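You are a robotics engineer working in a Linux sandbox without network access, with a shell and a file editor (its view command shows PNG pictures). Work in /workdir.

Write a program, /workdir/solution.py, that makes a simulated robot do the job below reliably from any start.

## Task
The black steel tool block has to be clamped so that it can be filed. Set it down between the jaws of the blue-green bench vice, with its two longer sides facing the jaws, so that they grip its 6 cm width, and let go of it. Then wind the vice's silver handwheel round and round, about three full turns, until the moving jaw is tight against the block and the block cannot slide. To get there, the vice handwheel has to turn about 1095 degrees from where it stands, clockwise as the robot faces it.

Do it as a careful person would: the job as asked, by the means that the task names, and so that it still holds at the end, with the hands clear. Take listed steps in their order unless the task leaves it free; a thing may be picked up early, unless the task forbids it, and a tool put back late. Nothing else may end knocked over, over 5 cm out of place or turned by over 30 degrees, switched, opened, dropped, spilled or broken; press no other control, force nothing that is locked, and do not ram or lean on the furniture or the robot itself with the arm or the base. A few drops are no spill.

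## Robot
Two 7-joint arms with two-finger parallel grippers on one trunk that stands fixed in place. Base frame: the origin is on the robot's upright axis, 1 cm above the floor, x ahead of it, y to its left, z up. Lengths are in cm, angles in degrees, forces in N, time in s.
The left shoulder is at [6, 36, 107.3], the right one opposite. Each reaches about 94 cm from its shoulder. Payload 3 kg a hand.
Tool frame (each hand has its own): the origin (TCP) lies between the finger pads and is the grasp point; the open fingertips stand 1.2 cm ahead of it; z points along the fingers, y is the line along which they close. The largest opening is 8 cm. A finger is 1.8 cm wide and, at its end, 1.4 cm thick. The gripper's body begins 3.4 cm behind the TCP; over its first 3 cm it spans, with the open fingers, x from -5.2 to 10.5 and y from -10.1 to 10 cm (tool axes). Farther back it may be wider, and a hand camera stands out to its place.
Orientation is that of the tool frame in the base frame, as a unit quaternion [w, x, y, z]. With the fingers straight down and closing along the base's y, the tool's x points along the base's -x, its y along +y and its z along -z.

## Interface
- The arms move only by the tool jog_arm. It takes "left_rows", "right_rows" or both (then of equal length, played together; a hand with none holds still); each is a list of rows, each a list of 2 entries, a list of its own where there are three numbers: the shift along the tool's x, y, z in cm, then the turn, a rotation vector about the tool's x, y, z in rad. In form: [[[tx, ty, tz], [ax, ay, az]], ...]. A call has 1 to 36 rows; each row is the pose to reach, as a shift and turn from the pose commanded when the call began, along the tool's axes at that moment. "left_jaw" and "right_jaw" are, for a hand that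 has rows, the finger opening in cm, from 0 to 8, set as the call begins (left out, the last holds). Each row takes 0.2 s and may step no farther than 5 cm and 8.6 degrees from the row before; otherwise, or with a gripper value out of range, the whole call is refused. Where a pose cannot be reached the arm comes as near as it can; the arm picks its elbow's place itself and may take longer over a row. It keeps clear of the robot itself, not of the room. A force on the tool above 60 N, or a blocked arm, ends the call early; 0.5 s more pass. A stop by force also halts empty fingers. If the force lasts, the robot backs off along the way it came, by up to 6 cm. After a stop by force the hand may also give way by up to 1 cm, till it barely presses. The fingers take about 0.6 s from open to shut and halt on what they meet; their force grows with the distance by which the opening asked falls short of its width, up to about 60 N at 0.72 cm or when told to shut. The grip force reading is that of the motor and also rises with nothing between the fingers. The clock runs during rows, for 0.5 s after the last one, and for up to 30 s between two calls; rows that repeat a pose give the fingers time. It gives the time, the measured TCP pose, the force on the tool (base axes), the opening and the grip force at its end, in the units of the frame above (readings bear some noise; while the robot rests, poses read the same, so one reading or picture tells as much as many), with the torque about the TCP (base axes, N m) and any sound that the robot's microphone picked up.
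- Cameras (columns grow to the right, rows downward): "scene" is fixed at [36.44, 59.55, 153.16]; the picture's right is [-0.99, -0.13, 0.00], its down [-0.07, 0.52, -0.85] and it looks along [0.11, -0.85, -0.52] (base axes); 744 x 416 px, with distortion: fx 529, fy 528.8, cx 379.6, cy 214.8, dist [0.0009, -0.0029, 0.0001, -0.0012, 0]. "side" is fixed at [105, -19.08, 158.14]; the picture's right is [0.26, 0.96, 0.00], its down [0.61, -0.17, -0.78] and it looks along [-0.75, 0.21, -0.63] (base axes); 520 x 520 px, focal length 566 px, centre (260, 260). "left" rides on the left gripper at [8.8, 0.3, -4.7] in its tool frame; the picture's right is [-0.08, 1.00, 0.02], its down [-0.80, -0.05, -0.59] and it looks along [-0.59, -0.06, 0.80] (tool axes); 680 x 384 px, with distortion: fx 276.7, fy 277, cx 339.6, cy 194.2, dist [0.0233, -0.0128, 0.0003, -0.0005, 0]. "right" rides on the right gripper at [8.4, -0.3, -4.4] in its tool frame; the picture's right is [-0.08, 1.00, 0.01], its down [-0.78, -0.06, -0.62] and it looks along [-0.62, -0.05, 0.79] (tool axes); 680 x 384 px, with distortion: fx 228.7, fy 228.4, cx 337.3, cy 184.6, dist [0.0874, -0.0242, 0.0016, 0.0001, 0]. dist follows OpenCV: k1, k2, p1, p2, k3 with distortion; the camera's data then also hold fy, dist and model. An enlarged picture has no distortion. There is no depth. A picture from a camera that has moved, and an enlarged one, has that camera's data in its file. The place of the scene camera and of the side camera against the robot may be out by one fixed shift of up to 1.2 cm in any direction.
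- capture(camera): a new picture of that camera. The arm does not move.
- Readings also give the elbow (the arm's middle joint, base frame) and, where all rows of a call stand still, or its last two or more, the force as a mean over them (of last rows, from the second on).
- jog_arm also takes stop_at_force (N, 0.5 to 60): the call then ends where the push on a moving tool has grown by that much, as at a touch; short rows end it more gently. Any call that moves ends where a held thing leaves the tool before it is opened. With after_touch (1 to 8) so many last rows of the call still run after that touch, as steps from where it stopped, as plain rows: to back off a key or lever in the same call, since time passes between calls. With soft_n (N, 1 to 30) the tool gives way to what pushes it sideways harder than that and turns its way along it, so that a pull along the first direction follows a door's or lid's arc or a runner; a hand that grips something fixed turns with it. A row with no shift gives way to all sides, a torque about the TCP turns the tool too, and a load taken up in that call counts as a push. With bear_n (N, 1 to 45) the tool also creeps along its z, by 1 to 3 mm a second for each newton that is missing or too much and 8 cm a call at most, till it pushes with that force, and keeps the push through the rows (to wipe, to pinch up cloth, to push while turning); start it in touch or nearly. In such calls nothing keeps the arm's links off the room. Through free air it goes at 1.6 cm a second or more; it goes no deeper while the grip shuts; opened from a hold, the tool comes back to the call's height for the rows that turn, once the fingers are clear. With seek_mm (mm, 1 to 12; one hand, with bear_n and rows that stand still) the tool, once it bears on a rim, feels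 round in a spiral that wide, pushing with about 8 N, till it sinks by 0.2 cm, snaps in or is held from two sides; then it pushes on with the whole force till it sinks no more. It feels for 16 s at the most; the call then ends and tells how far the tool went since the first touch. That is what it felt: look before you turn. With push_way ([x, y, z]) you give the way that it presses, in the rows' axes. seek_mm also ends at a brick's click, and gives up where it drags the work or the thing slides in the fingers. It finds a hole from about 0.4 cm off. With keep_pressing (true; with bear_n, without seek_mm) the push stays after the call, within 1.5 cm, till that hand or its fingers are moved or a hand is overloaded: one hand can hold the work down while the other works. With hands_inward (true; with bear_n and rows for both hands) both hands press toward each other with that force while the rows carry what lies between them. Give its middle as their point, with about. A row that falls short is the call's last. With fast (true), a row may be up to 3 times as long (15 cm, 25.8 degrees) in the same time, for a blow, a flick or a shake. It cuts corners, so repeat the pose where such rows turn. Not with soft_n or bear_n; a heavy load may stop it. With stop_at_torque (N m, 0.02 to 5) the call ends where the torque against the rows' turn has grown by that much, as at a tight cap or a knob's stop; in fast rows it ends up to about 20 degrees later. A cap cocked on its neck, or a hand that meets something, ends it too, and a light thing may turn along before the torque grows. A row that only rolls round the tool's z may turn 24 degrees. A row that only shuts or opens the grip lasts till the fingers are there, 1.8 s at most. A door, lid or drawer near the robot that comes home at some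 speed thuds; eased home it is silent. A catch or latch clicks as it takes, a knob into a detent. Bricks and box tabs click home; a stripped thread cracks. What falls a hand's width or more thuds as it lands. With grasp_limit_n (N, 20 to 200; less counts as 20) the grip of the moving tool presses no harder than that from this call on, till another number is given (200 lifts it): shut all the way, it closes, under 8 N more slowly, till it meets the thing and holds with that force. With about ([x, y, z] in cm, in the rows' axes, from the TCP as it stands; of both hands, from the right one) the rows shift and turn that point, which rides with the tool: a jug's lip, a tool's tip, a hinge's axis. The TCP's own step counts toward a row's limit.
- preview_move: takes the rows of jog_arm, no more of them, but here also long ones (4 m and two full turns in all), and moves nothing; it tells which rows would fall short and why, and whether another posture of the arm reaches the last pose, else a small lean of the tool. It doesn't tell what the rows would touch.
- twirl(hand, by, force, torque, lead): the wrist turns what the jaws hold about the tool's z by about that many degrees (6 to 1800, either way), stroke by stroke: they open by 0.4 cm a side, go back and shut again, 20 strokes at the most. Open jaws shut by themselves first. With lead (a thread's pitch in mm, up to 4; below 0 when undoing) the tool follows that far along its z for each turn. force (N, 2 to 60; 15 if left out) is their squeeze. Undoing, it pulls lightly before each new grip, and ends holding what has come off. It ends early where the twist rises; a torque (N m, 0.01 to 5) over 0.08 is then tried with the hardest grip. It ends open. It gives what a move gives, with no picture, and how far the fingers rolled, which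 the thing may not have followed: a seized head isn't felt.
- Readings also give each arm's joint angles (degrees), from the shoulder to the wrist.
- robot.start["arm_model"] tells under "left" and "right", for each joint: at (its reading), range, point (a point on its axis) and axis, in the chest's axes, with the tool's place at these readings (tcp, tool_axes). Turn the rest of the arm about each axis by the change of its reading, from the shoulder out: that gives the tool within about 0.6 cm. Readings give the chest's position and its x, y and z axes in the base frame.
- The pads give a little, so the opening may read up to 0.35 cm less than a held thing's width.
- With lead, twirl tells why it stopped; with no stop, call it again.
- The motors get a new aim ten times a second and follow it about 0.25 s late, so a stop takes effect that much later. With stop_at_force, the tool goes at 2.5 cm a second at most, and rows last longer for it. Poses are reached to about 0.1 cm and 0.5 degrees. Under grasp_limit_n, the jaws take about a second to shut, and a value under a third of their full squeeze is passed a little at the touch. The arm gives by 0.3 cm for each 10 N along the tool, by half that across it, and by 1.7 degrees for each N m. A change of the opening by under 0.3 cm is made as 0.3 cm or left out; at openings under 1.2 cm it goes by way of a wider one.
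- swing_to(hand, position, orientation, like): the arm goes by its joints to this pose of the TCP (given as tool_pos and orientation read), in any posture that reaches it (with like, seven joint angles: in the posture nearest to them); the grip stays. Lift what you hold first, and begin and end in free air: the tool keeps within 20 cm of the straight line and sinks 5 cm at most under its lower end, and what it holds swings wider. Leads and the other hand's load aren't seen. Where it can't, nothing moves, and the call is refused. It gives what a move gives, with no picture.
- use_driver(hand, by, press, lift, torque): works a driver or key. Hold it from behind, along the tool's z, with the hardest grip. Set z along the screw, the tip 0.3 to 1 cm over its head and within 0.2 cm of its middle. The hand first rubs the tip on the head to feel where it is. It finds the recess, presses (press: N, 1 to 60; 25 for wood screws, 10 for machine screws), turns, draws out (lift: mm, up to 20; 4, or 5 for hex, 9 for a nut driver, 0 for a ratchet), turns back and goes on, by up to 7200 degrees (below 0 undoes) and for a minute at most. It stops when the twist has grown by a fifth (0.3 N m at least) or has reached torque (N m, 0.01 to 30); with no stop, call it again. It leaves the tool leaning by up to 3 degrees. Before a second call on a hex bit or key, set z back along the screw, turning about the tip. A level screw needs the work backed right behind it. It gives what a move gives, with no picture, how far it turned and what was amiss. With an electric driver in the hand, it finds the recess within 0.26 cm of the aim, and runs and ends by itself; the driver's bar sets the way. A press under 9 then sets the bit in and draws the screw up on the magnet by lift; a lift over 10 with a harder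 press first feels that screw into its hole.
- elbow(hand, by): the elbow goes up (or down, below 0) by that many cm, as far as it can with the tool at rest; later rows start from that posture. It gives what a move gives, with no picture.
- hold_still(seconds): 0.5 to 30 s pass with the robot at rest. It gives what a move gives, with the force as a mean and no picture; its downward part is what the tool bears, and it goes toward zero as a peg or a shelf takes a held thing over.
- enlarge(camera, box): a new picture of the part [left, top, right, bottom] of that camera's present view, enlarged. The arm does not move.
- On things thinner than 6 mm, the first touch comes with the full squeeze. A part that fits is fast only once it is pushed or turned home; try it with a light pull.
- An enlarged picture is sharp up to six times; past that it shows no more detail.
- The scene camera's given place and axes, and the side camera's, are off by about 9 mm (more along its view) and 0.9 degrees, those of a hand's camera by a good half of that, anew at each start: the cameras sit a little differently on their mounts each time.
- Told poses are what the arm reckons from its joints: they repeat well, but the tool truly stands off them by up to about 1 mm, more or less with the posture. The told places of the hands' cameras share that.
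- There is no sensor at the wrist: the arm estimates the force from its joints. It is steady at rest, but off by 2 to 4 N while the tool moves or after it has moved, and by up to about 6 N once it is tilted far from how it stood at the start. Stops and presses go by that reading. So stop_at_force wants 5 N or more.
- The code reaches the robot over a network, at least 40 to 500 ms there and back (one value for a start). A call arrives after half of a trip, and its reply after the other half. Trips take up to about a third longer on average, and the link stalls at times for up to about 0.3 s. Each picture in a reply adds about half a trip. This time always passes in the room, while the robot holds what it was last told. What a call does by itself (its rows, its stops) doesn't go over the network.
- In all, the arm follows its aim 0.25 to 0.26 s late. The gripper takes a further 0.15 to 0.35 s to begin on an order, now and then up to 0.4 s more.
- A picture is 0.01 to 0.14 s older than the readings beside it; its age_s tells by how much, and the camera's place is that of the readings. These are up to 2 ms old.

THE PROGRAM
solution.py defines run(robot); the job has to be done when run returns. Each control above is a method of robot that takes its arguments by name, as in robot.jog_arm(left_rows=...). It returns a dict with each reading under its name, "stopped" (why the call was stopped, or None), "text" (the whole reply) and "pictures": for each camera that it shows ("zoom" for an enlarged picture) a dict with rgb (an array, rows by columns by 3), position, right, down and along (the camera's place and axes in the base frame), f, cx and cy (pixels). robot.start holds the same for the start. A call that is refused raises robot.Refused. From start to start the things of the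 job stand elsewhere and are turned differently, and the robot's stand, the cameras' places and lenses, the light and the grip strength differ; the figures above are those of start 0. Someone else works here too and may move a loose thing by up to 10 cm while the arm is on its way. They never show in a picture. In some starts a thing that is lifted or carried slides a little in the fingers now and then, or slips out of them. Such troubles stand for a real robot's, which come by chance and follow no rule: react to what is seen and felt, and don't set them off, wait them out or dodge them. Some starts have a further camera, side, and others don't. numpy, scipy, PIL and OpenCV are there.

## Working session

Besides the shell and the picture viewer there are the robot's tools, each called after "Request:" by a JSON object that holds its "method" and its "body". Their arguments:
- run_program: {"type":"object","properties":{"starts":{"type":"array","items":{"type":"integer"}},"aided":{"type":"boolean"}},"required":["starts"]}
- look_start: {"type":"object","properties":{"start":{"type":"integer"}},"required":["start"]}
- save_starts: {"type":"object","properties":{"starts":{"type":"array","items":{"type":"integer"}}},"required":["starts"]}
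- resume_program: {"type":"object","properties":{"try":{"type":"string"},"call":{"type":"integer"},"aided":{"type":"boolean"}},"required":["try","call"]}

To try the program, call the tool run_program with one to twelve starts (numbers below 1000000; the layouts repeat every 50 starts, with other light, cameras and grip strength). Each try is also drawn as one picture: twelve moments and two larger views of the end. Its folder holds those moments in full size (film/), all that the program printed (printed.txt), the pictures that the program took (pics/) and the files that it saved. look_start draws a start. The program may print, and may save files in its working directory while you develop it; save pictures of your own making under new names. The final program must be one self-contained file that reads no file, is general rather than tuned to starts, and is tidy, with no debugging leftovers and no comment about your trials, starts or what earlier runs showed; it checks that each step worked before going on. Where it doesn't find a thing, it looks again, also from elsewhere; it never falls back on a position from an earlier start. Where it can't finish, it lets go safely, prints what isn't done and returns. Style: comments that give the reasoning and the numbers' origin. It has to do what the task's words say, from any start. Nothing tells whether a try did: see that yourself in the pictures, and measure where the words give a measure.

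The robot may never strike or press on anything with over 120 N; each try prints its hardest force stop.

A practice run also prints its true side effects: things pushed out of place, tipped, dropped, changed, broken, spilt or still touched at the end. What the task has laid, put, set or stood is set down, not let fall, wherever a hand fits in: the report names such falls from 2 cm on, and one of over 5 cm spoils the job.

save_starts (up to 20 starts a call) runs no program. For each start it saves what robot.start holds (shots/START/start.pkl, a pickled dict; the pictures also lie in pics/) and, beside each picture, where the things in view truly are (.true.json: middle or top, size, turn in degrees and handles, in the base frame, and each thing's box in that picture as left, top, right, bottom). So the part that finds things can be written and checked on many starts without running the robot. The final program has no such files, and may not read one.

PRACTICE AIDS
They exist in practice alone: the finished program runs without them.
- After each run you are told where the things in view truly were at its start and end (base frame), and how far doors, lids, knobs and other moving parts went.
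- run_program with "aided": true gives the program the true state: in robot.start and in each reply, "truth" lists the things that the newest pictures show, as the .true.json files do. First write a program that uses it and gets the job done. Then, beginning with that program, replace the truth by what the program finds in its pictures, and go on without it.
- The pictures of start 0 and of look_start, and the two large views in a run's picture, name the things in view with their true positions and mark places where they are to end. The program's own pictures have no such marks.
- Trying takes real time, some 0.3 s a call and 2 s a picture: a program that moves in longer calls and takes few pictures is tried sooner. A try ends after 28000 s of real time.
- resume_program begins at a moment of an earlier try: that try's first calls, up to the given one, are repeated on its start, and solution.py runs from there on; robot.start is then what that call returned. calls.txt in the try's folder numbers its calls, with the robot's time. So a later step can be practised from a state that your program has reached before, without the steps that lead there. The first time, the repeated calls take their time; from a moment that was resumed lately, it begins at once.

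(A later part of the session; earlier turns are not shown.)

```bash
    def follow(self, poses, jaw=None, **options):
        """Pass through the poses, a row each. False if the move was stopped or fell short."""
        if jaw is not None:
            options[self.hand + "_jaw"] = float(jaw)
        for first in range(0, len(poses), 36):
            part = poses[first:first + 36]
            self.reply = self.robot.jog_arm(**self.rows(part), **options)
            if self.reply["stopped"] or "out of reach" in self.reply["text"]:
                self.pose = self.measured
                return False
            self.pose = part[-1]
        return True

    def can_follow(self, poses):
        thinned = poses[::-1][::len(poses) // 36 + 1][::-1]
        return "fall short" not in self.robot.preview_move(**self.rows(thinned))["text"]

    def lean_and_yaw(self, pose, last_joint):
        """Split an orientation into a lean from straight down and a yaw. The yaw is counted as
        the last joint counts it, so that no turn goes through that joint's stop."""
        position, axes = pose
        lean = np.cross(-UP, axes[:, 2])
        lean *= np.degrees(np.arctan2(length(lean), -axes[2, 2])) / max(length(lean), 1e-9)
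        expected = bearing(position - self.linkage.shoulder) + self.side * last_joint
        return np.r_[lean, expected + wrap(bearing(turn(-lean) @ -axes[:, 0]) - expected)]

    def path(self, goal, via=(), last_joint=None, step=3.0):
        """Rows from here through the points `via` to the goal, turning evenly on the way."""
        now = self.reading("joint angles")[6]
        begin = self.lean_and_yaw(self.pose, now)
        change = self.lean_and_yaw(goal, now if last_joint is None else last_joint) - begin
        points = np.array([self.pose[0], *via, goal[0]])
        gone = np.r_[0, np.cumsum(length(np.diff(points, axis=0)) + 1e-6)]
        count = int(max(gone[-1] / step, (length(change[:3]) + abs(change[3])) / 8)) + 1
        poses = []
        for share in np.arange(1, count + 1) / count:
            angles = begin + share * change
            position = np.array([np.interp(share * gone[-1], gone, axis) for axis in points.T])
            poses.append((position, turn(angles[:3]) @ hand_axes(angles[3], 0)))
        return poses

    def move(self, goal, step=2.0, **options):
        return self.follow(self.path(goal, step=step), **options)

    def grip(self, opening, **options):
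        """Set the fingers and give the opening that they come to."""
        self.follow([self.pose], jaw=opening, **options)
        return float(self.reading("gripper_width"))

    def travel(self, goal, vice, step=3.0, **options):
        """Go to a pose through free air: straight if that is clear and within reach, else by
        the shortest detour (higher, back from the bench, or away from the cabinet) that is."""
        here, there = self.pose[0], goal[0]
        shifts = grid((0, -10, -22), (0, 10, 22), (0, 8, 18))[1:] @ vice.axes.T
        detours = [[]] + [[here + share * (there - here) + shift]
                          for shift in shifts for share in (0, 0.5, 1)]
        detours.sort(key=lambda via: length(np.diff([here, *via, there], axis=0)).sum())
        needed = min(3, hand_clearance(self.pose, vice) - 0.2, hand_clearance(goal, vice) - 0.2)
        last_joint = self.linkage.ease(goal, vice)[1][6]
        paths = (self.path(goal, via, last_joint, step) for via in detours)
        clear = (path for path in paths if all(hand_clearance(p, vice) > needed for p in path))
        for path in itertools.islice(clear, 12):
            if self.can_follow(path):
                # The repeated pose lets the arm settle before a picture is taken.
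                if not self.follow(path + path[-1:], **options):
                    raise Setback(f"the {self.hand} arm was stopped on its way")
                return
        raise Setback(f"the {self.hand} arm has no clear way to {np.round(there)}")

    def view_pose(self, target, distance, swivel, pitch, vice):
        """A pose from which the camera sees the target, as near as is easy to the one with this
        pitch that is swivelled so far from the arm's own direction."""
        ahead = bearing(target - self.linkage.shoulder)
        options = []
        for yaw, lean in grid(swivel + np.array([0, -20, 20, -40, 40]), range(pitch, -46, -15)):
            axes = hand_axes(ahead + yaw, lean)
            pose = target - axes @ (self.camera + distance * self.sight), axes
            ease = min(self.linkage.ease(pose, vice)[0], hand_clearance(pose, vice) / 6, 0.7)
            options.append((ease - 0.003 * (abs(yaw - swivel) + abs(lean - pitch)), pose))
        return max(options, key=lambda option: option[0])[1]


E
cat > src/d_job.py <<'E'
# ------------------------------------------------------------------ the job

LIFT = JAW_TOP + 1.2  # the height over the bench at which the block's foot is carried
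PEG_GRIP = -18.4  # where the peg is held: the pads are wholly on it, the hand clears the wheel
TIGHT = 40  # push on the peg that counts as tight: a firm hand, and under the robot's 60 N stop


def boss_grasp(block, facet, pitch, scale):
    """The hand closing on two flats of the boss, with the fingertips 3 mm over the body. Held
    there, the fingers stay above the vice's jaws."""
    tip = 1.2 * np.cos(np.radians(pitch)) + 0.9 * abs(np.sin(np.radians(pitch)))
    foot, axes = block
    return (foot + (scale * BODY_TOP + 0.3 + tip) * axes[:, 2],
            axes @ hand_axes(36 * facet, pitch))


def rolling_offset(angle):
    """How far the pads stand off the peg's middle, along their faces, `angle` degrees into a
    quarter turn that begins with the peg moving along the fingers' closing line.

    The peg is fixed in the wheel, so it turns between the pads of a hand that doesn't. While a
    pad pushes it, it just slips round. For the last 35 degrees, where the pads drag it by
    friction, it rolls along the outer pad instead. The hand moves to suit, and the roll is
    shared out to both sides of the pads' middle.
    """
    return PEG_RADIUS * np.radians(13 - max(angle - 55, 0))


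class Job:
    def __init__(self, robot):
        self.robot = robot
        self.arms = [Arm(robot, hand) for hand in HANDS]
        self.mounts = {camera: np.zeros(6) for camera in robot.start["pictures"]}
        self.vice = None
        self.vice_views = []  # the pictures that the vice is fitted to
        self.arm = None  # the arm at work
        self.to_do = "the block is not in the vice and the vice is not wound tight"

    # ---- looking

    def look(self, camera):
        reply = self.robot.capture(camera=camera)
        return View(camera, reply["pictures"][camera], self.mounts[camera], reply)

    def locate_vice(self):
        """Find the vice in the first pictures, or else after swivelling the hands in place."""
        start = self.robot.start
        views = [View(c, picture, self.mounts[c], start) for c, picture in start["pictures"].items()]
        self.vice = find_vice(views)
        for swivel in (-40, 80):
            if self.vice is None:
                for arm in self.arms:
                    arm.move((arm.pose[0] + [-4, 0, 2], rot_z(swivel) @ arm.pose[1]), stop_at_force=20)
                views += [self.look(camera) for camera in self.mounts]
                self.vice = find_vice(views)
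        if self.vice is None:
            raise Setback("the vice was not found")
        self.vice_views = views
        self.vice = read_wheel_and_jaw(views, self.vice)

    def add_vice_view(self):
        view = self.look(self.arm.hand)
        self.vice_views.append(view)
        self.vice = fit_vice(self.vice_views, self.vice, (14, 9, 6, 4, 3, 2))
        return agreement([view], VICE, self.vice.corners()) > VICE_SEEN

    def survey_poses(self, arm, target):
        """Three close views of a point of the vice. They differ in yaw and in pitch, for only a
        turning hand tells its camera's mounting error from the vice's place."""
        return [arm.view_pose(self.vice.at(target), 25, swivel * arm.side, pitch, self.vice)
                for swivel, pitch in ((0, 25), (55, 0), (-45, 0))]

    def locate_block(self):
        """Find the block in new pictures, if need be from several places over the bench."""
        block, likeness = spot_block([self.look(camera) for camera in self.mounts], self.vice)
        for place, swivel in (((-2, 14, 3), 0), ((0, 3, 6), 40), ((-2, 28, 3), -40), ((-2, 14, 3), 60)):
            if likeness > 2 * BLOCK_SEEN:  # as good as a clear sight from two cameras
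                break
            arm = self.arm or self.arms[0]
            pose = arm.view_pose(self.vice.at(place), 32, swivel, 15, self.vice)
            self.take_over(arm, [pose], (-4, 0, 7))
            arm.travel(pose, self.vice, jaw=8)
            block, likeness = spot_block([self.look(camera) for camera in self.mounts], self.vice)
            likeness *= 1.4  # from so near, one camera will do
        if likeness < 2 * BLOCK_SEEN:
            raise Setback("no upright block was seen on the bench or in the vice")
        return block

    # ---- sharing the room between the arms

    def take_over(self, arm, poses, target):
        """Get an arm ready to work at the poses: the other one makes room, and the arm's camera
        is calibrated on the point `target` of the vice."""
        survey = [] if arm.calibrated else self.survey_poses(arm, target)
        postures = [arm.linkage.ease(pose, self.vice)[1] for pose in survey + poses]
        self.park(self.arms[arm is self.arms[0]], *arm.linkage.balls(np.array(postures)))
        self.arm = arm
        good = 0
        for pose in survey:
            try:
                arm.travel(pose, self.vice, jaw=8)
            except Setback:
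                continue  # two views are enough
            good += self.add_vice_view()
        if survey and good < 2:
            raise Setback(f"the {arm.hand} camera got no good views of the vice")
        arm.calibrated = True

    def park(self, arm, centres, radii):
        """Swing an idle arm about its shoulder, no farther than leaves 12 cm to these balls."""
        def gap(joints):
            own, own_radii = arm.linkage.balls(joints[None])
            return (length(centres[:, :, None] - own[0]) - radii[:, None] - own_radii).min()

        if gap(arm.reading("joint angles")) > 12:
            return
        options = []
        for outward, reach, height in grid(range(-30, 106, 15), (33, 45), (20, 35, 48)):
            yaw = arm.side * outward
            pose = arm.linkage.shoulder + rot_z(yaw) @ [reach, 0, height], hand_axes(yaw, 0)
            ease, joints = arm.linkage.ease(pose, self.vice)
            merit = min(2 * ease, gap(joints) / 12, hand_clearance(pose, self.vice) / 8, 1)
            options.append((merit - 0.002 * length(pose[0] - arm.pose[0]), pose))
        arm.travel(max(options, key=lambda option: option[0])[1], self.vice, step=4)

    # ---- putting the block into the vice

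    def seat(self, flipped):
        """The block's pose in the middle of the gap, longer sides to the jaws."""
        vice = self.vice
        return vice.at((vice.travel / 2, 0, BED)), rot_z(vice.yaw + (-90 if flipped else 90))

    def is_seated(self, block):
        x, y, z = self.vice.local(block[0])
        askew = wrap(bearing(block[1][:, 0]) - self.vice.yaw - 90, 180)
        return abs(x) < 1.3 and abs(y) < 1.5 and abs(z - BED) < 0.6 and abs(askew) < 8

    def plan_carry(self, block):
        """Choose the arm, the boss's facet, the hand's pitch and the way round for the block
        that leave most to spare at both ends, with little lean and little turning."""
        vice, options = self.vice, []
        for arm, pitch in itertools.product(self.arms, (0, -12, 15, 30, 45)):
            def rate(place, facet):
                pose = boss_grasp(place, facet, pitch, vice.scale)
                low, joints = arm.linkage.ease(pose, vice)
                rise = (LIFT - vice.local(place[0])[2]) * vice.scale
                high = arm.linkage.ease(raised(pose, rise), vice)[0]
                return min(low, high, hand_clearance(pose, vice) / 1.5), joints[6]

            picks = [rate(block, facet) for facet in range(10)]
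            puts = [rate(self.seat(False), facet) for facet in range(10)]
            for facet, flipped in itertools.product(range(10), (False, True)):
                (pick_ease, begin), (put_ease, end) = picks[facet], puts[(facet + 5 * flipped) % 10]
                now = arm.reading("joint angles")[6]
                cost = 0.004 * abs(pitch) + 0.001 * abs(end - begin) + 0.0005 * abs(begin - now)
                merit = min(pick_ease, put_ease) * (1 - cost + 0.2 * (arm is self.arm))
                options.append((merit, arm, facet, pitch, flipped))
        merit, *plan = max(options, key=lambda option: option[0])
        if merit <= 0:
            raise Setback("neither arm reaches both the block and the vice")
        return plan

    def pick_up(self, block, facet, pitch):
        """Take the block by its boss and give its pose as gripped. It is looked at at each stage
        of the way down, since someone may move it meanwhile."""
        arm, scale = self.arm, self.vice.scale
        resting = [1, 1, 0.1, 0.2, 0.2, 8]
        opening = 2 * BOSS_RADIUS * scale + 2.6
        arm.travel(raised(boss_grasp(block, facet, pitch, scale), LIFT), self.vice, jaw=8)
        views = [self.look(arm.hand)]
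        seen, likeness = spot_block(views, self.vice)
        if likeness < BLOCK_SEEN or length(seen[0] - block[0]) > 2.5:
            raise Setback("the block is no longer where it was")
        askew = wrap(bearing(seen[1][:, 0]) - bearing(block[1][:, 0]), 180)
        if abs(askew) > 15:
            raise Setback("the block is turned otherwise than it was")
        block = fit_block(views, (seen[0], rot_z(askew) @ block[1]), scale, resting, (5, 3, 3, 2))
        for height, step in ((4, 2.0), (0, 0.5)):  # at 4 cm the fingertips are just over the boss
            if not arm.move(raised(boss_grasp(block, facet, pitch, scale), height), step,
                            jaw=opening, stop_at_force=12):
                raise Setback("the hand was stopped on its way down to the block")
            views.append(self.look(arm.hand))
            if not block_shows(views[-1], block, scale):
                raise Setback("the block is no longer under the hand")
            block = fit_block(views, block, scale, resting, (3, 2))
        arm.grip(0, grasp_limit_n=200)
        self.check_grip()
        return block

    def holds_block(self):
        # The pads give by up to 0.35 cm, and the flats lie 5 % inside the corners.
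        return -0.7 < self.arm.reading("gripper_width") - 2 * BOSS_RADIUS * self.vice.scale < 0.3

    def check_grip(self):
        if not self.holds_block():
            raise Setback("the block is not between the fingers")

    def carry(self, block, flipped):
        """Lift the gripped block, bring it over the gap and lower it till the bed bears it."""
        arm, vice = self.arm, self.vice
        seat = self.seat(flipped)

        def hand_for(goal):
            return goal[0] - goal[1] @ grip[1].T @ grip[0], goal[1] @ grip[1].T

        def held():
            position, axes = arm.measured
            return position + axes @ grip[0], axes @ grip[1]

        def grip_on(pose):
            position, axes = arm.measured
            return (pose[0] - position) @ axes, axes.T @ pose[1]

        grip = grip_on(block)
        arm.move(raised(arm.pose, (LIFT - vice.local(block[0])[2]) * vice.scale), 1.5)
        self.check_grip()
        arm.travel(hand_for(raised(seat, (LIFT - BED) * vice.scale)), vice, step=2)
        self.check_grip()
        # The block may have slid in the fingers: see how it hangs, and aim with that.
        grip = grip_on(fit_block([self.look(arm.hand)], held(), vice.scale,
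                                 [0.3, 0.3, 0.5, 3, 3, 3], (14, 9, 6, 4, 3, 2)))
        arm.move(hand_for(raised(seat, (LIFT - BED) * vice.scale)))
        self.check_grip()
        if arm.move(hand_for(raised(seat, 0.7)), 0.5, stop_at_force=9):
            arm.move(hand_for(raised(seat, -1)), 0.15, stop_at_force=9)
        self.check_grip()
        if held()[0][2] - seat[0][2] > 1.5:  # half the height of the jaws
            raise Setback("the block met something above the bed")

    def let_go(self, home=None):
        """Open the hand and raise it. A block that isn't borne yet goes back to where the hand
        took it (`home`) first."""
        arm, vice = self.arm, self.vice
        if home is not None and self.holds_block():
            height = vice.at((0, 0, LIFT + BOSS_TOP))[2]
            arm.move(raised(arm.pose, height - arm.pose[0][2]))
            arm.move(raised(home, height - home[0][2]))
            arm.move(raised(home, -1), 0.3, stop_at_force=9)
        arm.grip(2 * BOSS_RADIUS * vice.scale + 2.6)
        rise = (LIFT + BOSS_TOP + 2 - vice.local(arm.pose[0])[2]) * vice.scale
        if rise > 0:
            arm.move(raised(arm.pose, rise))

    def load_vice(self):
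        """Bring the block into the vice, starting afresh from a new look after any setback."""
        block, likeness = spot_block(self.vice_views, self.vice)
        if likeness < 2 * BLOCK_SEEN:
            block = self.locate_block()
        for _ in range(8):
            arm, facet, pitch, flipped = self.plan_carry(block)
            ends = [boss_grasp(place, facet, pitch, self.vice.scale)
                    for place in (block, self.seat(flipped))]
            on_bench = self.vice.local(block[0])
            self.take_over(arm, ends + [raised(pose, LIFT) for pose in ends], (-4, 0, 7))
            home = None
            try:
                block = self.pick_up((self.vice.at(on_bench), block[1]), facet, pitch)
                home = arm.pose
                self.carry(block, flipped)
                home = None
            except Setback as setback:
                print(f"Looking again: {setback}.")
            finally:
                self.let_go(home)
            block = self.locate_block()
            if self.is_seated(block):
                self.to_do = "the vice is not wound tight"
                return
        raise Setback("the block could not be set between the jaws")

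    # ---- winding

    def crank_pose(self, wheel, roll, lean, offset=0.0):
        """The hand on the peg at this angle of the wheel. The hand leans off the screw's axis by
        `lean`, toward the side `roll` degrees clockwise from the top; its closing line is square
        to the screw, and its camera is on the side away from the wheel."""
        across = rot_x(wheel) @ (CRANK * UP) + rot_x(roll) @ (offset * UP)
        # The more the hand leans, the nearer its body comes to the wheel.
        along = PEG_GRIP - 0.04 * max(lean - 45, 0)
        return (self.vice.at(across + [along, 0, SCREW_HEIGHT]),
                self.vice.axes @ rot_x(roll) @ hand_axes(0, lean - 90))

    def plan_winding(self):
        """Ways (arm, roll, lean) to hold the peg all round its circle, easiest first. From the
        top is best: a pad then pushes the peg squarely as the vice comes tight."""
        options = []
        for arm, roll, lean in itertools.product(self.arms, (0, -30, 30, -60, 60, -90, 90), (45, 30, 60)):
            ease = min(arm.linkage.ease(self.crank_pose(wheel, roll, lean), self.vice)[0]
                       for wheel in range(0, 360, 60))
            cost = 0.003 * abs(roll) + 0.01 * abs(lean - 45)
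            options.append((ease * (1 - cost), arm, roll, lean))
        options.sort(key=lambda option: -option[0])
        return [way for merit, *way in options if merit > 0]

    def reach_peg(self):
        """Bring an open hand round the peg, in the first way that the robot finds possible."""
        for arm, roll, lean in self.plan_winding()[:8]:
            def approach(distance):  # the peg comes in between the fingers sideways
                return self.crank_pose(self.vice.wheel, roll, lean, distance)

            def circle():
                return [self.crank_pose(self.vice.wheel + a, roll, lean) for a in range(0, 361, 20)]

            try:
                self.take_over(arm, circle()[::4] + [approach(7)], (-13, 0, 8))
                arm.travel(approach(7), self.vice, jaw=8)
            except Setback:
                continue
            if self.add_vice_view() and arm.can_follow(circle()):
                if arm.move(approach(0), 0.5, jaw=4.5, stop_at_force=15):
                    return roll, lean
                arm.move(approach(7))
        raise Setback("no hand can follow the handwheel's peg")

    def stroke(self, begin, end, roll, lean):
        """Take a new, light grip and crank the wheel from one angle to another within a quarter
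        turn. False if the wheel would not go so far."""
        arm = self.arm
        quarter = (begin - roll) // 90

        def pose(wheel):
            into = wheel - roll - 90 * quarter
            offset = rolling_offset(90 - into if quarter % 2 else into)
            return self.crank_pose(wheel, roll, lean, offset if quarter % 4 in (0, 3) else -offset)

        peg = 2 * PEG_RADIUS * self.vice.scale
        arm.grip(peg + 1.2)
        arm.move(pose(begin))
        if abs(arm.grip(0, grasp_limit_n=20) - peg) > 0.4:
            raise Setback("the peg is not between the fingers")
        angles = np.linspace(begin, end, int((end - begin) / 7) + 2)[1:]
        went = arm.follow([pose(wheel) for wheel in angles], stop_at_force=30)
        if abs(arm.reading("gripper_width") - peg) > 0.4:
            raise Setback("the peg left the fingers")
        return went

    def tighten(self, wheel, roll, lean):
        arm = self.arm
        arm.grip(2 * PEG_RADIUS * self.vice.scale + 1.2)
        arm.move(self.crank_pose(wheel, roll, lean))
        idle = arm.reading("force")
        arm.grip(0, grasp_limit_n=20)
        for _ in range(20):
            wheel += 4
            arm.move(self.crank_pose(wheel, roll, lean))
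            push = (idle - arm.reading("force")) @ self.vice.axes @ rot_x(wheel + 90) @ UP
            self.look(arm.hand)
            if push > TIGHT or arm.reply["stopped"]:
                return

    def wind(self):
        roll, lean = self.reach_peg()
        wheel = self.vice.wheel
        touch = wheel + 360 * round((2 * (HALF_GAP - HALF_WIDTH) - self.vice.travel) / PITCH)
        while wheel < touch - 15:
            end = min(roll + 90 * ((wheel - roll) // 90 + 1), touch - 15)
            if not self.stroke(wheel, end, roll, lean):
                break
            wheel = end
        else:
            self.tighten(wheel, roll, lean)
        self.arm.move(self.arm.measured)
        self.arm.grip(4.5)
        self.arm.move((self.arm.pose[0] + 10 * self.vice.axes @ rot_x(roll) @ UP, self.arm.pose[1]))
        self.look(self.arm.hand)


def run(robot):
    job = Job(robot)
    try:
        job.locate_vice()
        job.load_vice()
        job.wind()
        print("The block is clamped in the vice.")
    except (Setback, robot.Refused) as reason:
        print(f"Not done: {job.to_do}, because {reason}.")
E
cat > dev/log.py <<'E'


# ==== development wrapper (not part of the final program)
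import pickle as _pk, sys as _sys
_run = run
class _Log:
    def __init__(s, r): s._r = r; s.start = r.start; s.Refused = r.Refused; s.rec = []; s.n = 0
    def __getattr__(s, name):
        def call(**k):
            out = getattr(s._r, name)(**k); s.n += 1
            f = _sys._getframe(1); st = []
            while f and len(st) < 4: st.append(f.f_code.co_name); f = f.f_back
            st = '<'.join(x for x in st if x not in ('follow', 'run', '<listcomp>', 'load_vice', 'wind'))
            job = _JOB[0]
            if name == 'jog_arm':
                h = 'left' if 'left_rows' in k else 'right'
                extra = [l for l in out['text'].split('\n') if not l.startswith(('left_', 'right_', 'chest', 't:')) and 'joints allow' not in l]
                print(f"#{s.n} t{out['t']} {st} {h[0]} n{len(k[h+'_rows'])} p{out[h+'_tool_pos']} F{out[h+'_force']} w{out[h+'_gripper_width']}/{out[h+'_gripper_force']} q{[round(a) for a in out[h+'_joint angles']]}", *extra)
            elif name == 'preview_move':
                if 'short' in out['text']: print(f"#{s.n} preview {st}", out['text'][:260])
            elif name == 'capture':
                T = {t['name']: t for t in out.get('truth', [])}; b = T.get('tool block', {})
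                s.rec.append((s.n, st, k['camera'], out, {c: m.copy() for c, m in job.mounts.items()}, None if job.vice is None else job.vice.values.copy()))
                if k['camera'] in HANDS and T: print(f"#{s.n} capture {st} {k['camera']} TRUE block", b.get('centre'), b.get('yaw'), b.get('tilt'), 'wheel', T.get('vice handwheel', {}).get('now'))
            else: print(f"#{s.n} {name} {st}")
            return out
        return call
_JOB = []
_ji = Job.__init__
def _init(self, robot): _ji(self, robot); _JOB.append(self)
Job.__init__ = _init
def _show(x):
    if isinstance(x, Vice): return np.round(x.values, 3).tolist()
    if isinstance(x, Arm): return x.hand
    if isinstance(x, np.ndarray) and x.shape == (3, 3): return f"yaw{bearing(x[:,0]):.1f} tilt{np.degrees(np.arccos(min(1,x[2,2]))):.1f}"
    if isinstance(x, (np.ndarray, float)): return np.round(x, 2).tolist()
    if isinstance(x, (list, tuple)): return [_show(y) for y in x[:4]]
    return x
def _trace(owner, name):
    f = owner[name] if isinstance(owner, dict) else getattr(owner, name)
    def g(*a, **k):
        r = f(*a, **k); print('   ', name, _show(r)); return r
    owner.__setitem__(name, g) if isinstance(owner, dict) else setattr(owner, name, g)
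for _n in ('fit_vice', 'read_wheel_and_jaw', 'spot_block', 'fit_block', 'block_shows'): _trace(globals(), _n)
for _n in ('plan_carry', 'plan_winding'): _trace(Job, _n)
def run(robot):
    r = _Log(robot)
    try: _run(r)
    finally: _pk.dump(r.rec, open('rec.pkl', 'wb'))
    print('.' * 10)
E
cat > mk.sh <<'E'
#!/bin/bash
cd /workdir; cat src/a_geom.py src/b_see.py src/c_arm.py src/d_job.py > solution.py
[ "$1" = final ] || cat dev/log.py >> solution.py
python3 -m py_compile solution.py
E
chmod +x mk.sh; ./mk.sh
cat > dev/t_plan.py <<'E'
import sys,time;sys.path.insert(0,'.')
from tab import load
exec(''.join(open('src/'+f).read() for f in('a_geom.py','b_see.py','c_arm.py','d_job.py')))
class R: pass
for i in (map(int,sys.argv[1:]) if sys.argv[1:] else range(40)):
    s,T=load(i);j=T['vice jaws'];b=T['tool block'];r=R();r.start=s
    job=Job(r);job.vice=v=Vice([*j['top'][:2],b['foot_top_z'][0],j['yaw']+90,j['size'][0]/10,0,0])
    blk=(np.r_[b['centre'][:2],b['foot_top_z'][0]],rot_z(b['yaw']));t=time.time()
    def pl(blk):
        try: a,f,p,fl=job.plan_carry(blk)
        except Setback: return 'FAIL'
        e=[a.linkage.ease(raised(boss_grasp(x,f,p,v.scale),h),v) for x,h in((blk,10),(job.seat(fl),4))]
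        return f"{a.hand[0]} p{p} e{e[0][0]:.2f},{e[1][0]:.2f} j7 {e[0][1][6]:.0f},{e[1][1][6]:.0f} c{hand_clearance(boss_grasp(blk,f,p,v.scale),v):.1f}"
    w=job.plan_winding()
    print(i,pl(blk),'| moved',pl((blk[0]+[5,8,0],blk[1])),'|',[(a.hand[0],x,y) for a,x,y in w[:2]],round(time.time()-t))
E
OMP_NUM_THREADS=1 python3 dev/t_plan.py 0 1 2 3 4 7 9 14 16 17 18 19 28 31 32 36 39
```

```text
0 r p-12 e1.00,0.95 j7 77,93 c1.4 | moved l p-12 e1.00,1.00 j7 21,-19 c1.4 | [('l', 0, 45), ('l', 30, 45)] 1
1 r p15 e1.00,1.00 j7 -3,25 c1.5 | moved r p15 e1.00,1.00 j7 1,25 c1.5 | [('l', 0, 45), ('l', 30, 45)] 2
2 l p15 e1.00,1.00 j7 45,17 c1.4 | moved l p15 e1.00,1.00 j7 9,-11 c1.4 | [('r', 0, 45), ('r', -30, 45)] 1
3 l p-12 e1.00,1.00 j7 21,-19 c1.4 | moved l p-12 e1.00,1.00 j7 13,-19 c1.4 | [('l', 0, 45), ('l', 30, 45)] 1
4 r p15 e1.00,1.00 j7 -59,-31 c1.4 | moved r p15 e1.00,1.00 j7 9,33 c1.4 | [('l', 0, 45), ('l', 30, 45)] 2
7 r p15 e1.00,1.00 j7 -43,17 c1.4 | moved r p15 e1.00,1.00 j7 -3,49 c1.4 | [('l', -90, 45), ('l', -60, 45)] 1
9 r p15 e1.00,1.00 j7 -63,5 c1.4 | moved r p-12 e1.00,0.96 j7 45,93 c1.4 | [('l', 0, 45), ('l', 30, 45)] 2
14 r p-12 e0.98,1.00 j7 -7,37 c1.5 | moved l p-12 e1.00,1.00 j7 25,-15 c1.5 | [('l', 0, 45), ('l', 30, 45)] 1
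16 r p-12 e0.91,1.00 j7 -7,1 c1.4 | moved l p30 e1.00,0.95 j7 -111,-119 c1.4 | [('l', 0, 45), ('l', 30, 45)] 1
17 l p-12 e1.00,1.00 j7 -27,-55 c1.5 | moved r p15 e1.00,1.00 j7 25,25 c1.5 | [('l', 0, 45), ('l', 30, 45)] 2
18 r p15 e1.00,1.00 j7 -51,25 c1.5 | moved r p-12 e1.00,0.98 j7 21,93 c1.5 | [('l', 0, 45), ('l', 30, 45)] 1
19 r p30 e1.00,1.00 j7 -63,1 c1.5 | moved r p-12 e1.00,0.97 j7 37,93 c1.5 | [('l', 0, 45), ('l', 30, 45)] 2
28 l p-12 e1.00,1.00 j7 -19,17 c1.4 | moved l p-12 e1.00,1.00 j7 -27,17 c1.4 | [('l', 0, 45), ('l', 30, 45)] 1
31 l p-12 e0.94,1.00 j7 93,17 c1.4 | moved l p-12 e1.00,0.98 j7 77,-19 c1.4 | [('l', 0, 45), ('l', 30, 45)] 1
32 r p15 e1.00,1.00 j7 5,-31 c1.5 | moved r p-12 e1.00,1.00 j7 9,-43 c1.4 | [('l', 0, 45), ('l', 30, 45)] 2
36 r p15 e1.00,1.00 j7 -55,-131 c1.5 | moved l p15 e1.00,1.00 j7 13,85 c1.5 | [('l', 0, 45), ('l', 30, 45)] 2
39 l p-12 e0.99,1.00 j7 21,21 c1.4 | moved l p-12 e1.00,1.00 j7 9,21 c1.4 | [('l', 0, 45), ('l', 30, 45)] 2
```

```bash
cd /workdir && ls -la . src dev runs && cat mk.sh && cat src/a_geom.py
```

```text
.:
total 104
drwxr-xr-x  9 agent agent  4096 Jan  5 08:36 .
drwxr-xr-x 22 root  root   4096 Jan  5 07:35 ..
drwxr-xr-x  2 agent agent  4096 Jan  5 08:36 __pycache__
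drwxr-xr-x  2 agent agent  4096 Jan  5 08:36 dev
-rwxr-xr-x  1 agent agent   180 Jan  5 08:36 mk.sh
drwxr-xr-x  2 agent agent  4096 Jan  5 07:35 pics
drwxr-xr-x  5 agent agent  4096 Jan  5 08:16 runs
drwxr-xr-x 42 agent agent  4096 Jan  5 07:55 shots
-rw-r--r--  1 agent agent 59918 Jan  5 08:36 solution.py
drwxr-xr-x  2 agent agent  4096 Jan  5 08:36 src
drwxr-xr-x  3 agent agent  4096 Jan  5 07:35 start0
-rw-r--r--  1 agent agent  1316 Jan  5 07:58 tab.py

dev:
total 48
drwxr-xr-x 2 agent agent 4096 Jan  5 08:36 .
drwxr-xr-x 9 agent agent 4096 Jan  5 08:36 ..
-rw-r--r-- 1 agent agent 2134 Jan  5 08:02 base.py
-rw-r--r-- 1 agent agent  734 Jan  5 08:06 cam.py
-rw-r--r-- 1 agent agent 5775 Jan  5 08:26 fit0.py
-rw-r--r-- 1 agent agent 3954 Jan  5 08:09 kin.py
-rw-r--r-- 1 agent agent 2834 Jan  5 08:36 log.py
-rw-r--r-- 1 agent agent 2624 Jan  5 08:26 t_dims.py
-rw-r--r-- 1 agent agent 1230 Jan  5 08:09 t_kin.py
-rw-r--r-- 1 agent agent  980 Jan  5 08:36 t_plan.py
-rw-r--r-- 1 agent agent  951 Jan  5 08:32 t_see.py

runs:
total 20
drwxr-xr-x 5 agent agent 4096 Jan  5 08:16 .
drwxr-xr-x 9 agent agent 4096 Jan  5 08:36 ..
drwxr-xr-x 4 agent agent 4096 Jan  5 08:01 003_start0
drwxr-xr-x 4 agent agent 4096 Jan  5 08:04 004_start0
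drwxr-xr-x 4 agent agent 4096 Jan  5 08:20 005_start0

src:
total 72
drwxr-xr-x 2 agent agent  4096 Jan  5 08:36 .
drwxr-xr-x 9 agent agent  4096 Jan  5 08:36 ..
-rw-r--r-- 1 agent agent 10218 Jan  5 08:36 a_geom.py
-rw-r--r-- 1 agent agent 15724 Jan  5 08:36 b_see.py
-rw-r--r-- 1 agent agent 12668 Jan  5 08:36 c_arm.py
-rw-r--r-- 1 agent agent 18474 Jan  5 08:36 d_job.py
#!/bin/bash
cd /workdir; cat src/a_geom.py src/b_see.py src/c_arm.py src/d_job.py > solution.py
[ "$1" = final ] || cat dev/log.py >> solution.py
python3 -m py_compile solution.py
"""Set the black tool block between the jaws of the bench vice and wind the vice tight.

The vice and the block are found by fitting small solid models to the pictures. The same fit
finds how each camera sits on its mount, which is what makes it good to a millimetre or two.
The robot may stand askew, so arms and hand directions are chosen with a model of the arms.
Lengths are in cm, angles in degrees, forces in N. A pose is (position, rotation matrix).
"""
import itertools

import cv2
import numpy as np
from scipy import ndimage
from scipy.spatial import ConvexHull
from scipy.spatial.transform import Rotation

UP = np.array([0.0, 0.0, 1.0])
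DOWN = np.diag([-1.0, 1.0, -1.0])  # fingers down, closing along y, camera toward the robot


class Setback(Exception):
    """A step did not work; the message says what was seen or felt."""


# ------------------------------------------------------------------ geometry

def turn(vector):
    """Rotation matrix (or a stack of them) for a rotation vector in degrees."""
    return Rotation.from_rotvec(np.radians(vector)).as_matrix()


def turn_vector(matrix):
    return np.degrees(Rotation.from_matrix(matrix).as_rotvec())


def rot_x(angle):
    return turn([angle, 0, 0])


def rot_y(angle):
    return turn([0, angle, 0])


def rot_z(angle):
    return turn([0, 0, angle])


def wrap(angle, period=360):
    return (angle + period / 2) % period - period / 2


def bearing(vector):
    return np.degrees(np.arctan2(vector[1], vector[0]))


def length(vectors):
    return np.linalg.norm(vectors, axis=-1)


def grid(*axes):
    """Every combination of the given coordinates, one per row."""
    return np.stack(np.meshgrid(*axes, indexing="ij"), -1).reshape(-1, len(axes)).astype(float)


def box_distance(points, low, high):
    """Signed distance from points to an axis-parallel box."""
    beyond = np.maximum(np.subtract(low, points), np.subtract(points, high))
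    return length(np.maximum(beyond, 0)) + np.minimum(beyond.max(-1), 0)


def box(low, high, chamfer=0.0):
    """Corners of a box with chamfered edges."""
    middle, half = np.add(low, high) / 2, np.subtract(high, low) / 2
    signs = grid((-1, 1), (-1, 1), (-1, 1))
    corners = [middle + signs * (half - chamfer * (1 - axis)) for axis in np.eye(3)]
    return np.vstack(corners if chamfer else corners[:1])


def prism(start, end, radius, sides):
    """Corners of a prism whose axis runs along x or z, with one corner toward y."""
    axis = np.subtract(end, start) / length(np.subtract(end, start))
    ring = turn(np.outer(np.arange(sides) * 360 / sides, axis)) @ [0, radius, 0]
    return np.vstack([ring + start, ring + end])


class Shape:
    """A union of convex solids, each given as (corners, marked).

    A marked solid has the look that sets the thing off from its surroundings: a high value in
    the map of a View that `cue` names. Only the wiring of faces and edges is kept here; the
    methods take the corners where they stand now.
    """

    def __init__(self, cue, solids):
        self.cue = cue
        self.corners = np.vstack([points for points, _ in solids])
        self.solid = np.repeat(np.arange(len(solids)), [len(points) for points, _ in solids])
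        self.marked = np.array([int(marked) for _, marked in solids] + [0])  # last: no solid
        faces, edges, self.first_faces = [], [], []
        for index, (points, _) in enumerate(solids):
            offset = np.searchsorted(self.solid, index)
            hull = ConvexHull(points)
            planes = hull.equations
            # The hull comes as triangles; those in one plane make one face.
            leader = np.argmax(np.abs(planes[:, None] - planes).max(-1) < 1e-6, 1)
            leaders, face = np.unique(leader, return_inverse=True)
            face = face + len(faces)
            self.first_faces.append(len(faces))
            for k in leaders:
                a, b, c = points[hull.simplices[k]]
                outward = np.cross(b - a, c - a) @ planes[k, :3] > 0
                faces.append(hull.simplices[k][::1 if outward else -1] + offset)
            for k, corner in itertools.product(range(len(face)), range(3)):
                other = face[hull.neighbors[k, corner]]
                if face[k] < other:
                    edges.append([*np.delete(hull.simplices[k], corner) + offset, face[k], other])
        self.faces, self.edges = np.array(faces), np.array(edges)

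    def planes(self, corners):
        a, b, c = corners[self.faces].transpose(1, 0, 2)
        normals = np.cross(b - a, c - a)
        normals /= length(normals)[:, None]
        return normals, np.sum(normals * a, 1)

    def cast(self, corners, eye, points):
        """For rays from the eye through the points: how far along each first meets a solid
        (1 is at the point), and which solid that is (-1 for none)."""
        normals, offsets = self.planes(corners)
        slope = (points - eye) @ normals.T + 1e-12
        along = (offsets - normals @ eye) / slope
        enter = np.maximum.reduceat(np.where(slope < 0, along, 0), self.first_faces, 1)
        leave = np.minimum.reduceat(np.where(slope > 0, along, np.inf), self.first_faces, 1)
        enter[enter > leave - 1e-4] = np.inf
        return enter.min(1), np.where(np.isfinite(enter.min(1)), enter.argmin(1), -1)

    def edge_samples(self, corners, eye):
        """Points every 4 mm on the outlines and sharp creases that show from the eye, each as
        its edge's two corners and its share of the way between them."""
        normals, offsets = self.planes(corners)
        facing = (normals @ eye > offsets)[self.edges[:, 2:]].sum(1)
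        sharp = np.sum(normals[self.edges[:, 2]] * normals[self.edges[:, 3]], 1) < 0.75
        edges = self.edges[(facing == 1) | ((facing == 2) & sharp)]
        counts = np.ceil(length(corners[edges[:, 0]] - corners[edges[:, 1]]) / 0.4).astype(int)
        share = np.concatenate([(np.arange(n) + 0.5) / n for n in counts])[:, None]
        a, b = np.repeat(edges[:, :2], counts, 0).T
        shown = self.cast(corners, eye, between(corners, a, b, share))[0] > 0.998
        return a[shown], b[shown], share[shown]


def between(corners, a, b, share):
    return corners[a] + share * (corners[b] - corners[a])


# ------------------------------------------------------------------ the things
# Sizes were measured by triangulation in close pictures, for a block 6 cm wide. The whole
# workplace comes up to 8 % larger or smaller, so one scale is fitted along with the vice.

# Vice frame: origin on the bench under the middle of the open gap, x along the screw and away
# from the handwheel, z up.
BED, JAW_TOP, HALF_GAP, SCREW_HEIGHT = 5.6, 8.8, 3.9, 7.3
WHEEL_FACE, PEG_END, PEG_RADIUS, CRANK = -15.55, -20.1, 1.0, 3.6
PITCH = 0.6  # the task's three turns close the gap from 7.8 to 6 cm
VICE = Shape("teal", [
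    (prism((PEG_END, 0, SCREW_HEIGHT), (WHEEL_FACE, 0, SCREW_HEIGHT), PEG_RADIUS, 16), False),
    (box((-7.7, -6, 5.8), (-4.4, 6, JAW_TOP), 0.5), True),  # moving jaw
    (box((-4.4, -5.9, 5.7), (-HALF_GAP, 5.9, 8.7)), False),  # its black plate
    (box((4.4, -6, 5), (12.3, 6, JAW_TOP), 0.6), True),  # fixed jaw
    (box((HALF_GAP, -5.9, 5.7), (4.4, 5.9, 8.7)), False),  # its black plate
    (box((-12.7, -6.5, 0), (12.3, 6.5, 5), 0.6), True),  # base
    (box((-9.6, -4.8, 5), (4.2, 4.8, BED)), False),  # steel bed
    (box((-12.7, -3, 5), (-10.15, 3, 9.5), 0.5), True),  # the screw's bearing
    (prism((WHEEL_FACE, 0, SCREW_HEIGHT), (-14.3, 0, SCREW_HEIGHT), 5, 32), False),  # wheel
    (prism((-14.3, 0, SCREW_HEIGHT), (-12.7, 0, SCREW_HEIGHT), 1.2, 12), False),  # hub
    (prism((-10.15, 0, SCREW_HEIGHT), (-5, 0, SCREW_HEIGHT), 0.75, 12), False),  # screw
    (prism((9.3, 4, JAW_TOP), (9.3, 4, 8.95), 0.6, 12), False),  # two bolt heads
    (prism((9.3, -4, JAW_TOP), (9.3, -4, 8.95), 0.6, 12), False),
])
PEG_CORNERS, SLIDING_CORNERS = VICE.solid == 0, np.isin(VICE.solid, (1, 2))

# What an arm has to stay out of, as boxes in the vice frame; the vice is bolted to the bench.
ROOM = [
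    ((-12.7, -6.5, 0), (12.3, 6.5, BED)),  # vice base
    ((-7.7, -6, 0), (12.3, 6, JAW_TOP)),  # jaws
    ((-14.3, -3, 0), (-7.7, 3, 9.5)),  # bearing and screw
    ((WHEEL_FACE, -5, 2.3), (-14.3, 5, 12.3)),  # handwheel
    ((-14, -13, -95), (50, 150, 0)),  # bench
    ((-13, 6.5, 0), (50, 150, 4.2)),  # the layer in which hand tools lie on it
    ((8, 42, 0), (50, 95, 30)),  # wire wheel machine
    ((-12, -100, -95), (60, -21.5, 47)),  # blast cabinet
]

# Block frame: origin in the middle of its foot, x along the longer sides. A ten-sided boss
# stands on the body, and two bright pins lie on one diagonal.
HALF_LENGTH, HALF_WIDTH, BODY_TOP, BOSS_TOP, BOSS_RADIUS = 3.5, 3.0, 3.5, 6.0, 1.7
PINS = np.array([[2.5, 2.0, 3.65], [-2.5, -2.0, 3.65]])
BLOCK = Shape("dark", [
    (box((-HALF_LENGTH, -HALF_WIDTH, 0), (HALF_LENGTH, HALF_WIDTH, BODY_TOP), 0.4), True),
    (prism((0, 0, BODY_TOP), (0, 0, BOSS_TOP), BOSS_RADIUS, 10), True),
    *[(prism(pin - 0.15 * UP, pin, 0.4, 12), False) for pin in PINS],
])


class Vice:
    """The vice as it stands, from the values x, y, z, yaw, scale, wheel (the peg's angle,
    clockwise from the top) and travel (how far the moving jaw is in)."""

    def __init__(self, values):
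        self.values = np.array(values, float)
        self.origin = self.values[:3]
        self.yaw, self.scale, self.wheel, self.travel = self.values[3:]
        self.axes = rot_z(self.yaw)

    def at(self, local):
        return self.origin + self.scale * np.asarray(local, float) @ self.axes.T

    def local(self, points):
        return (points - self.origin) @ self.axes / self.scale

    def wound(self, wheel, travel):
        return Vice([*self.values[:5], wheel, travel])

    def corners(self):
        local = VICE.corners.copy()
        local[PEG_CORNERS] += rot_x(self.wheel) @ (CRANK * UP)
        local[SLIDING_CORNERS, 0] += self.travel
        return self.at(local)

    def room_distance(self, points):
        local = self.local(points)
        return self.scale * np.min([box_distance(local, *limits) for limits in ROOM], 0)


def block_corners(pose, scale):
    return pose[0] + scale * BLOCK.corners @ pose[1].T
```

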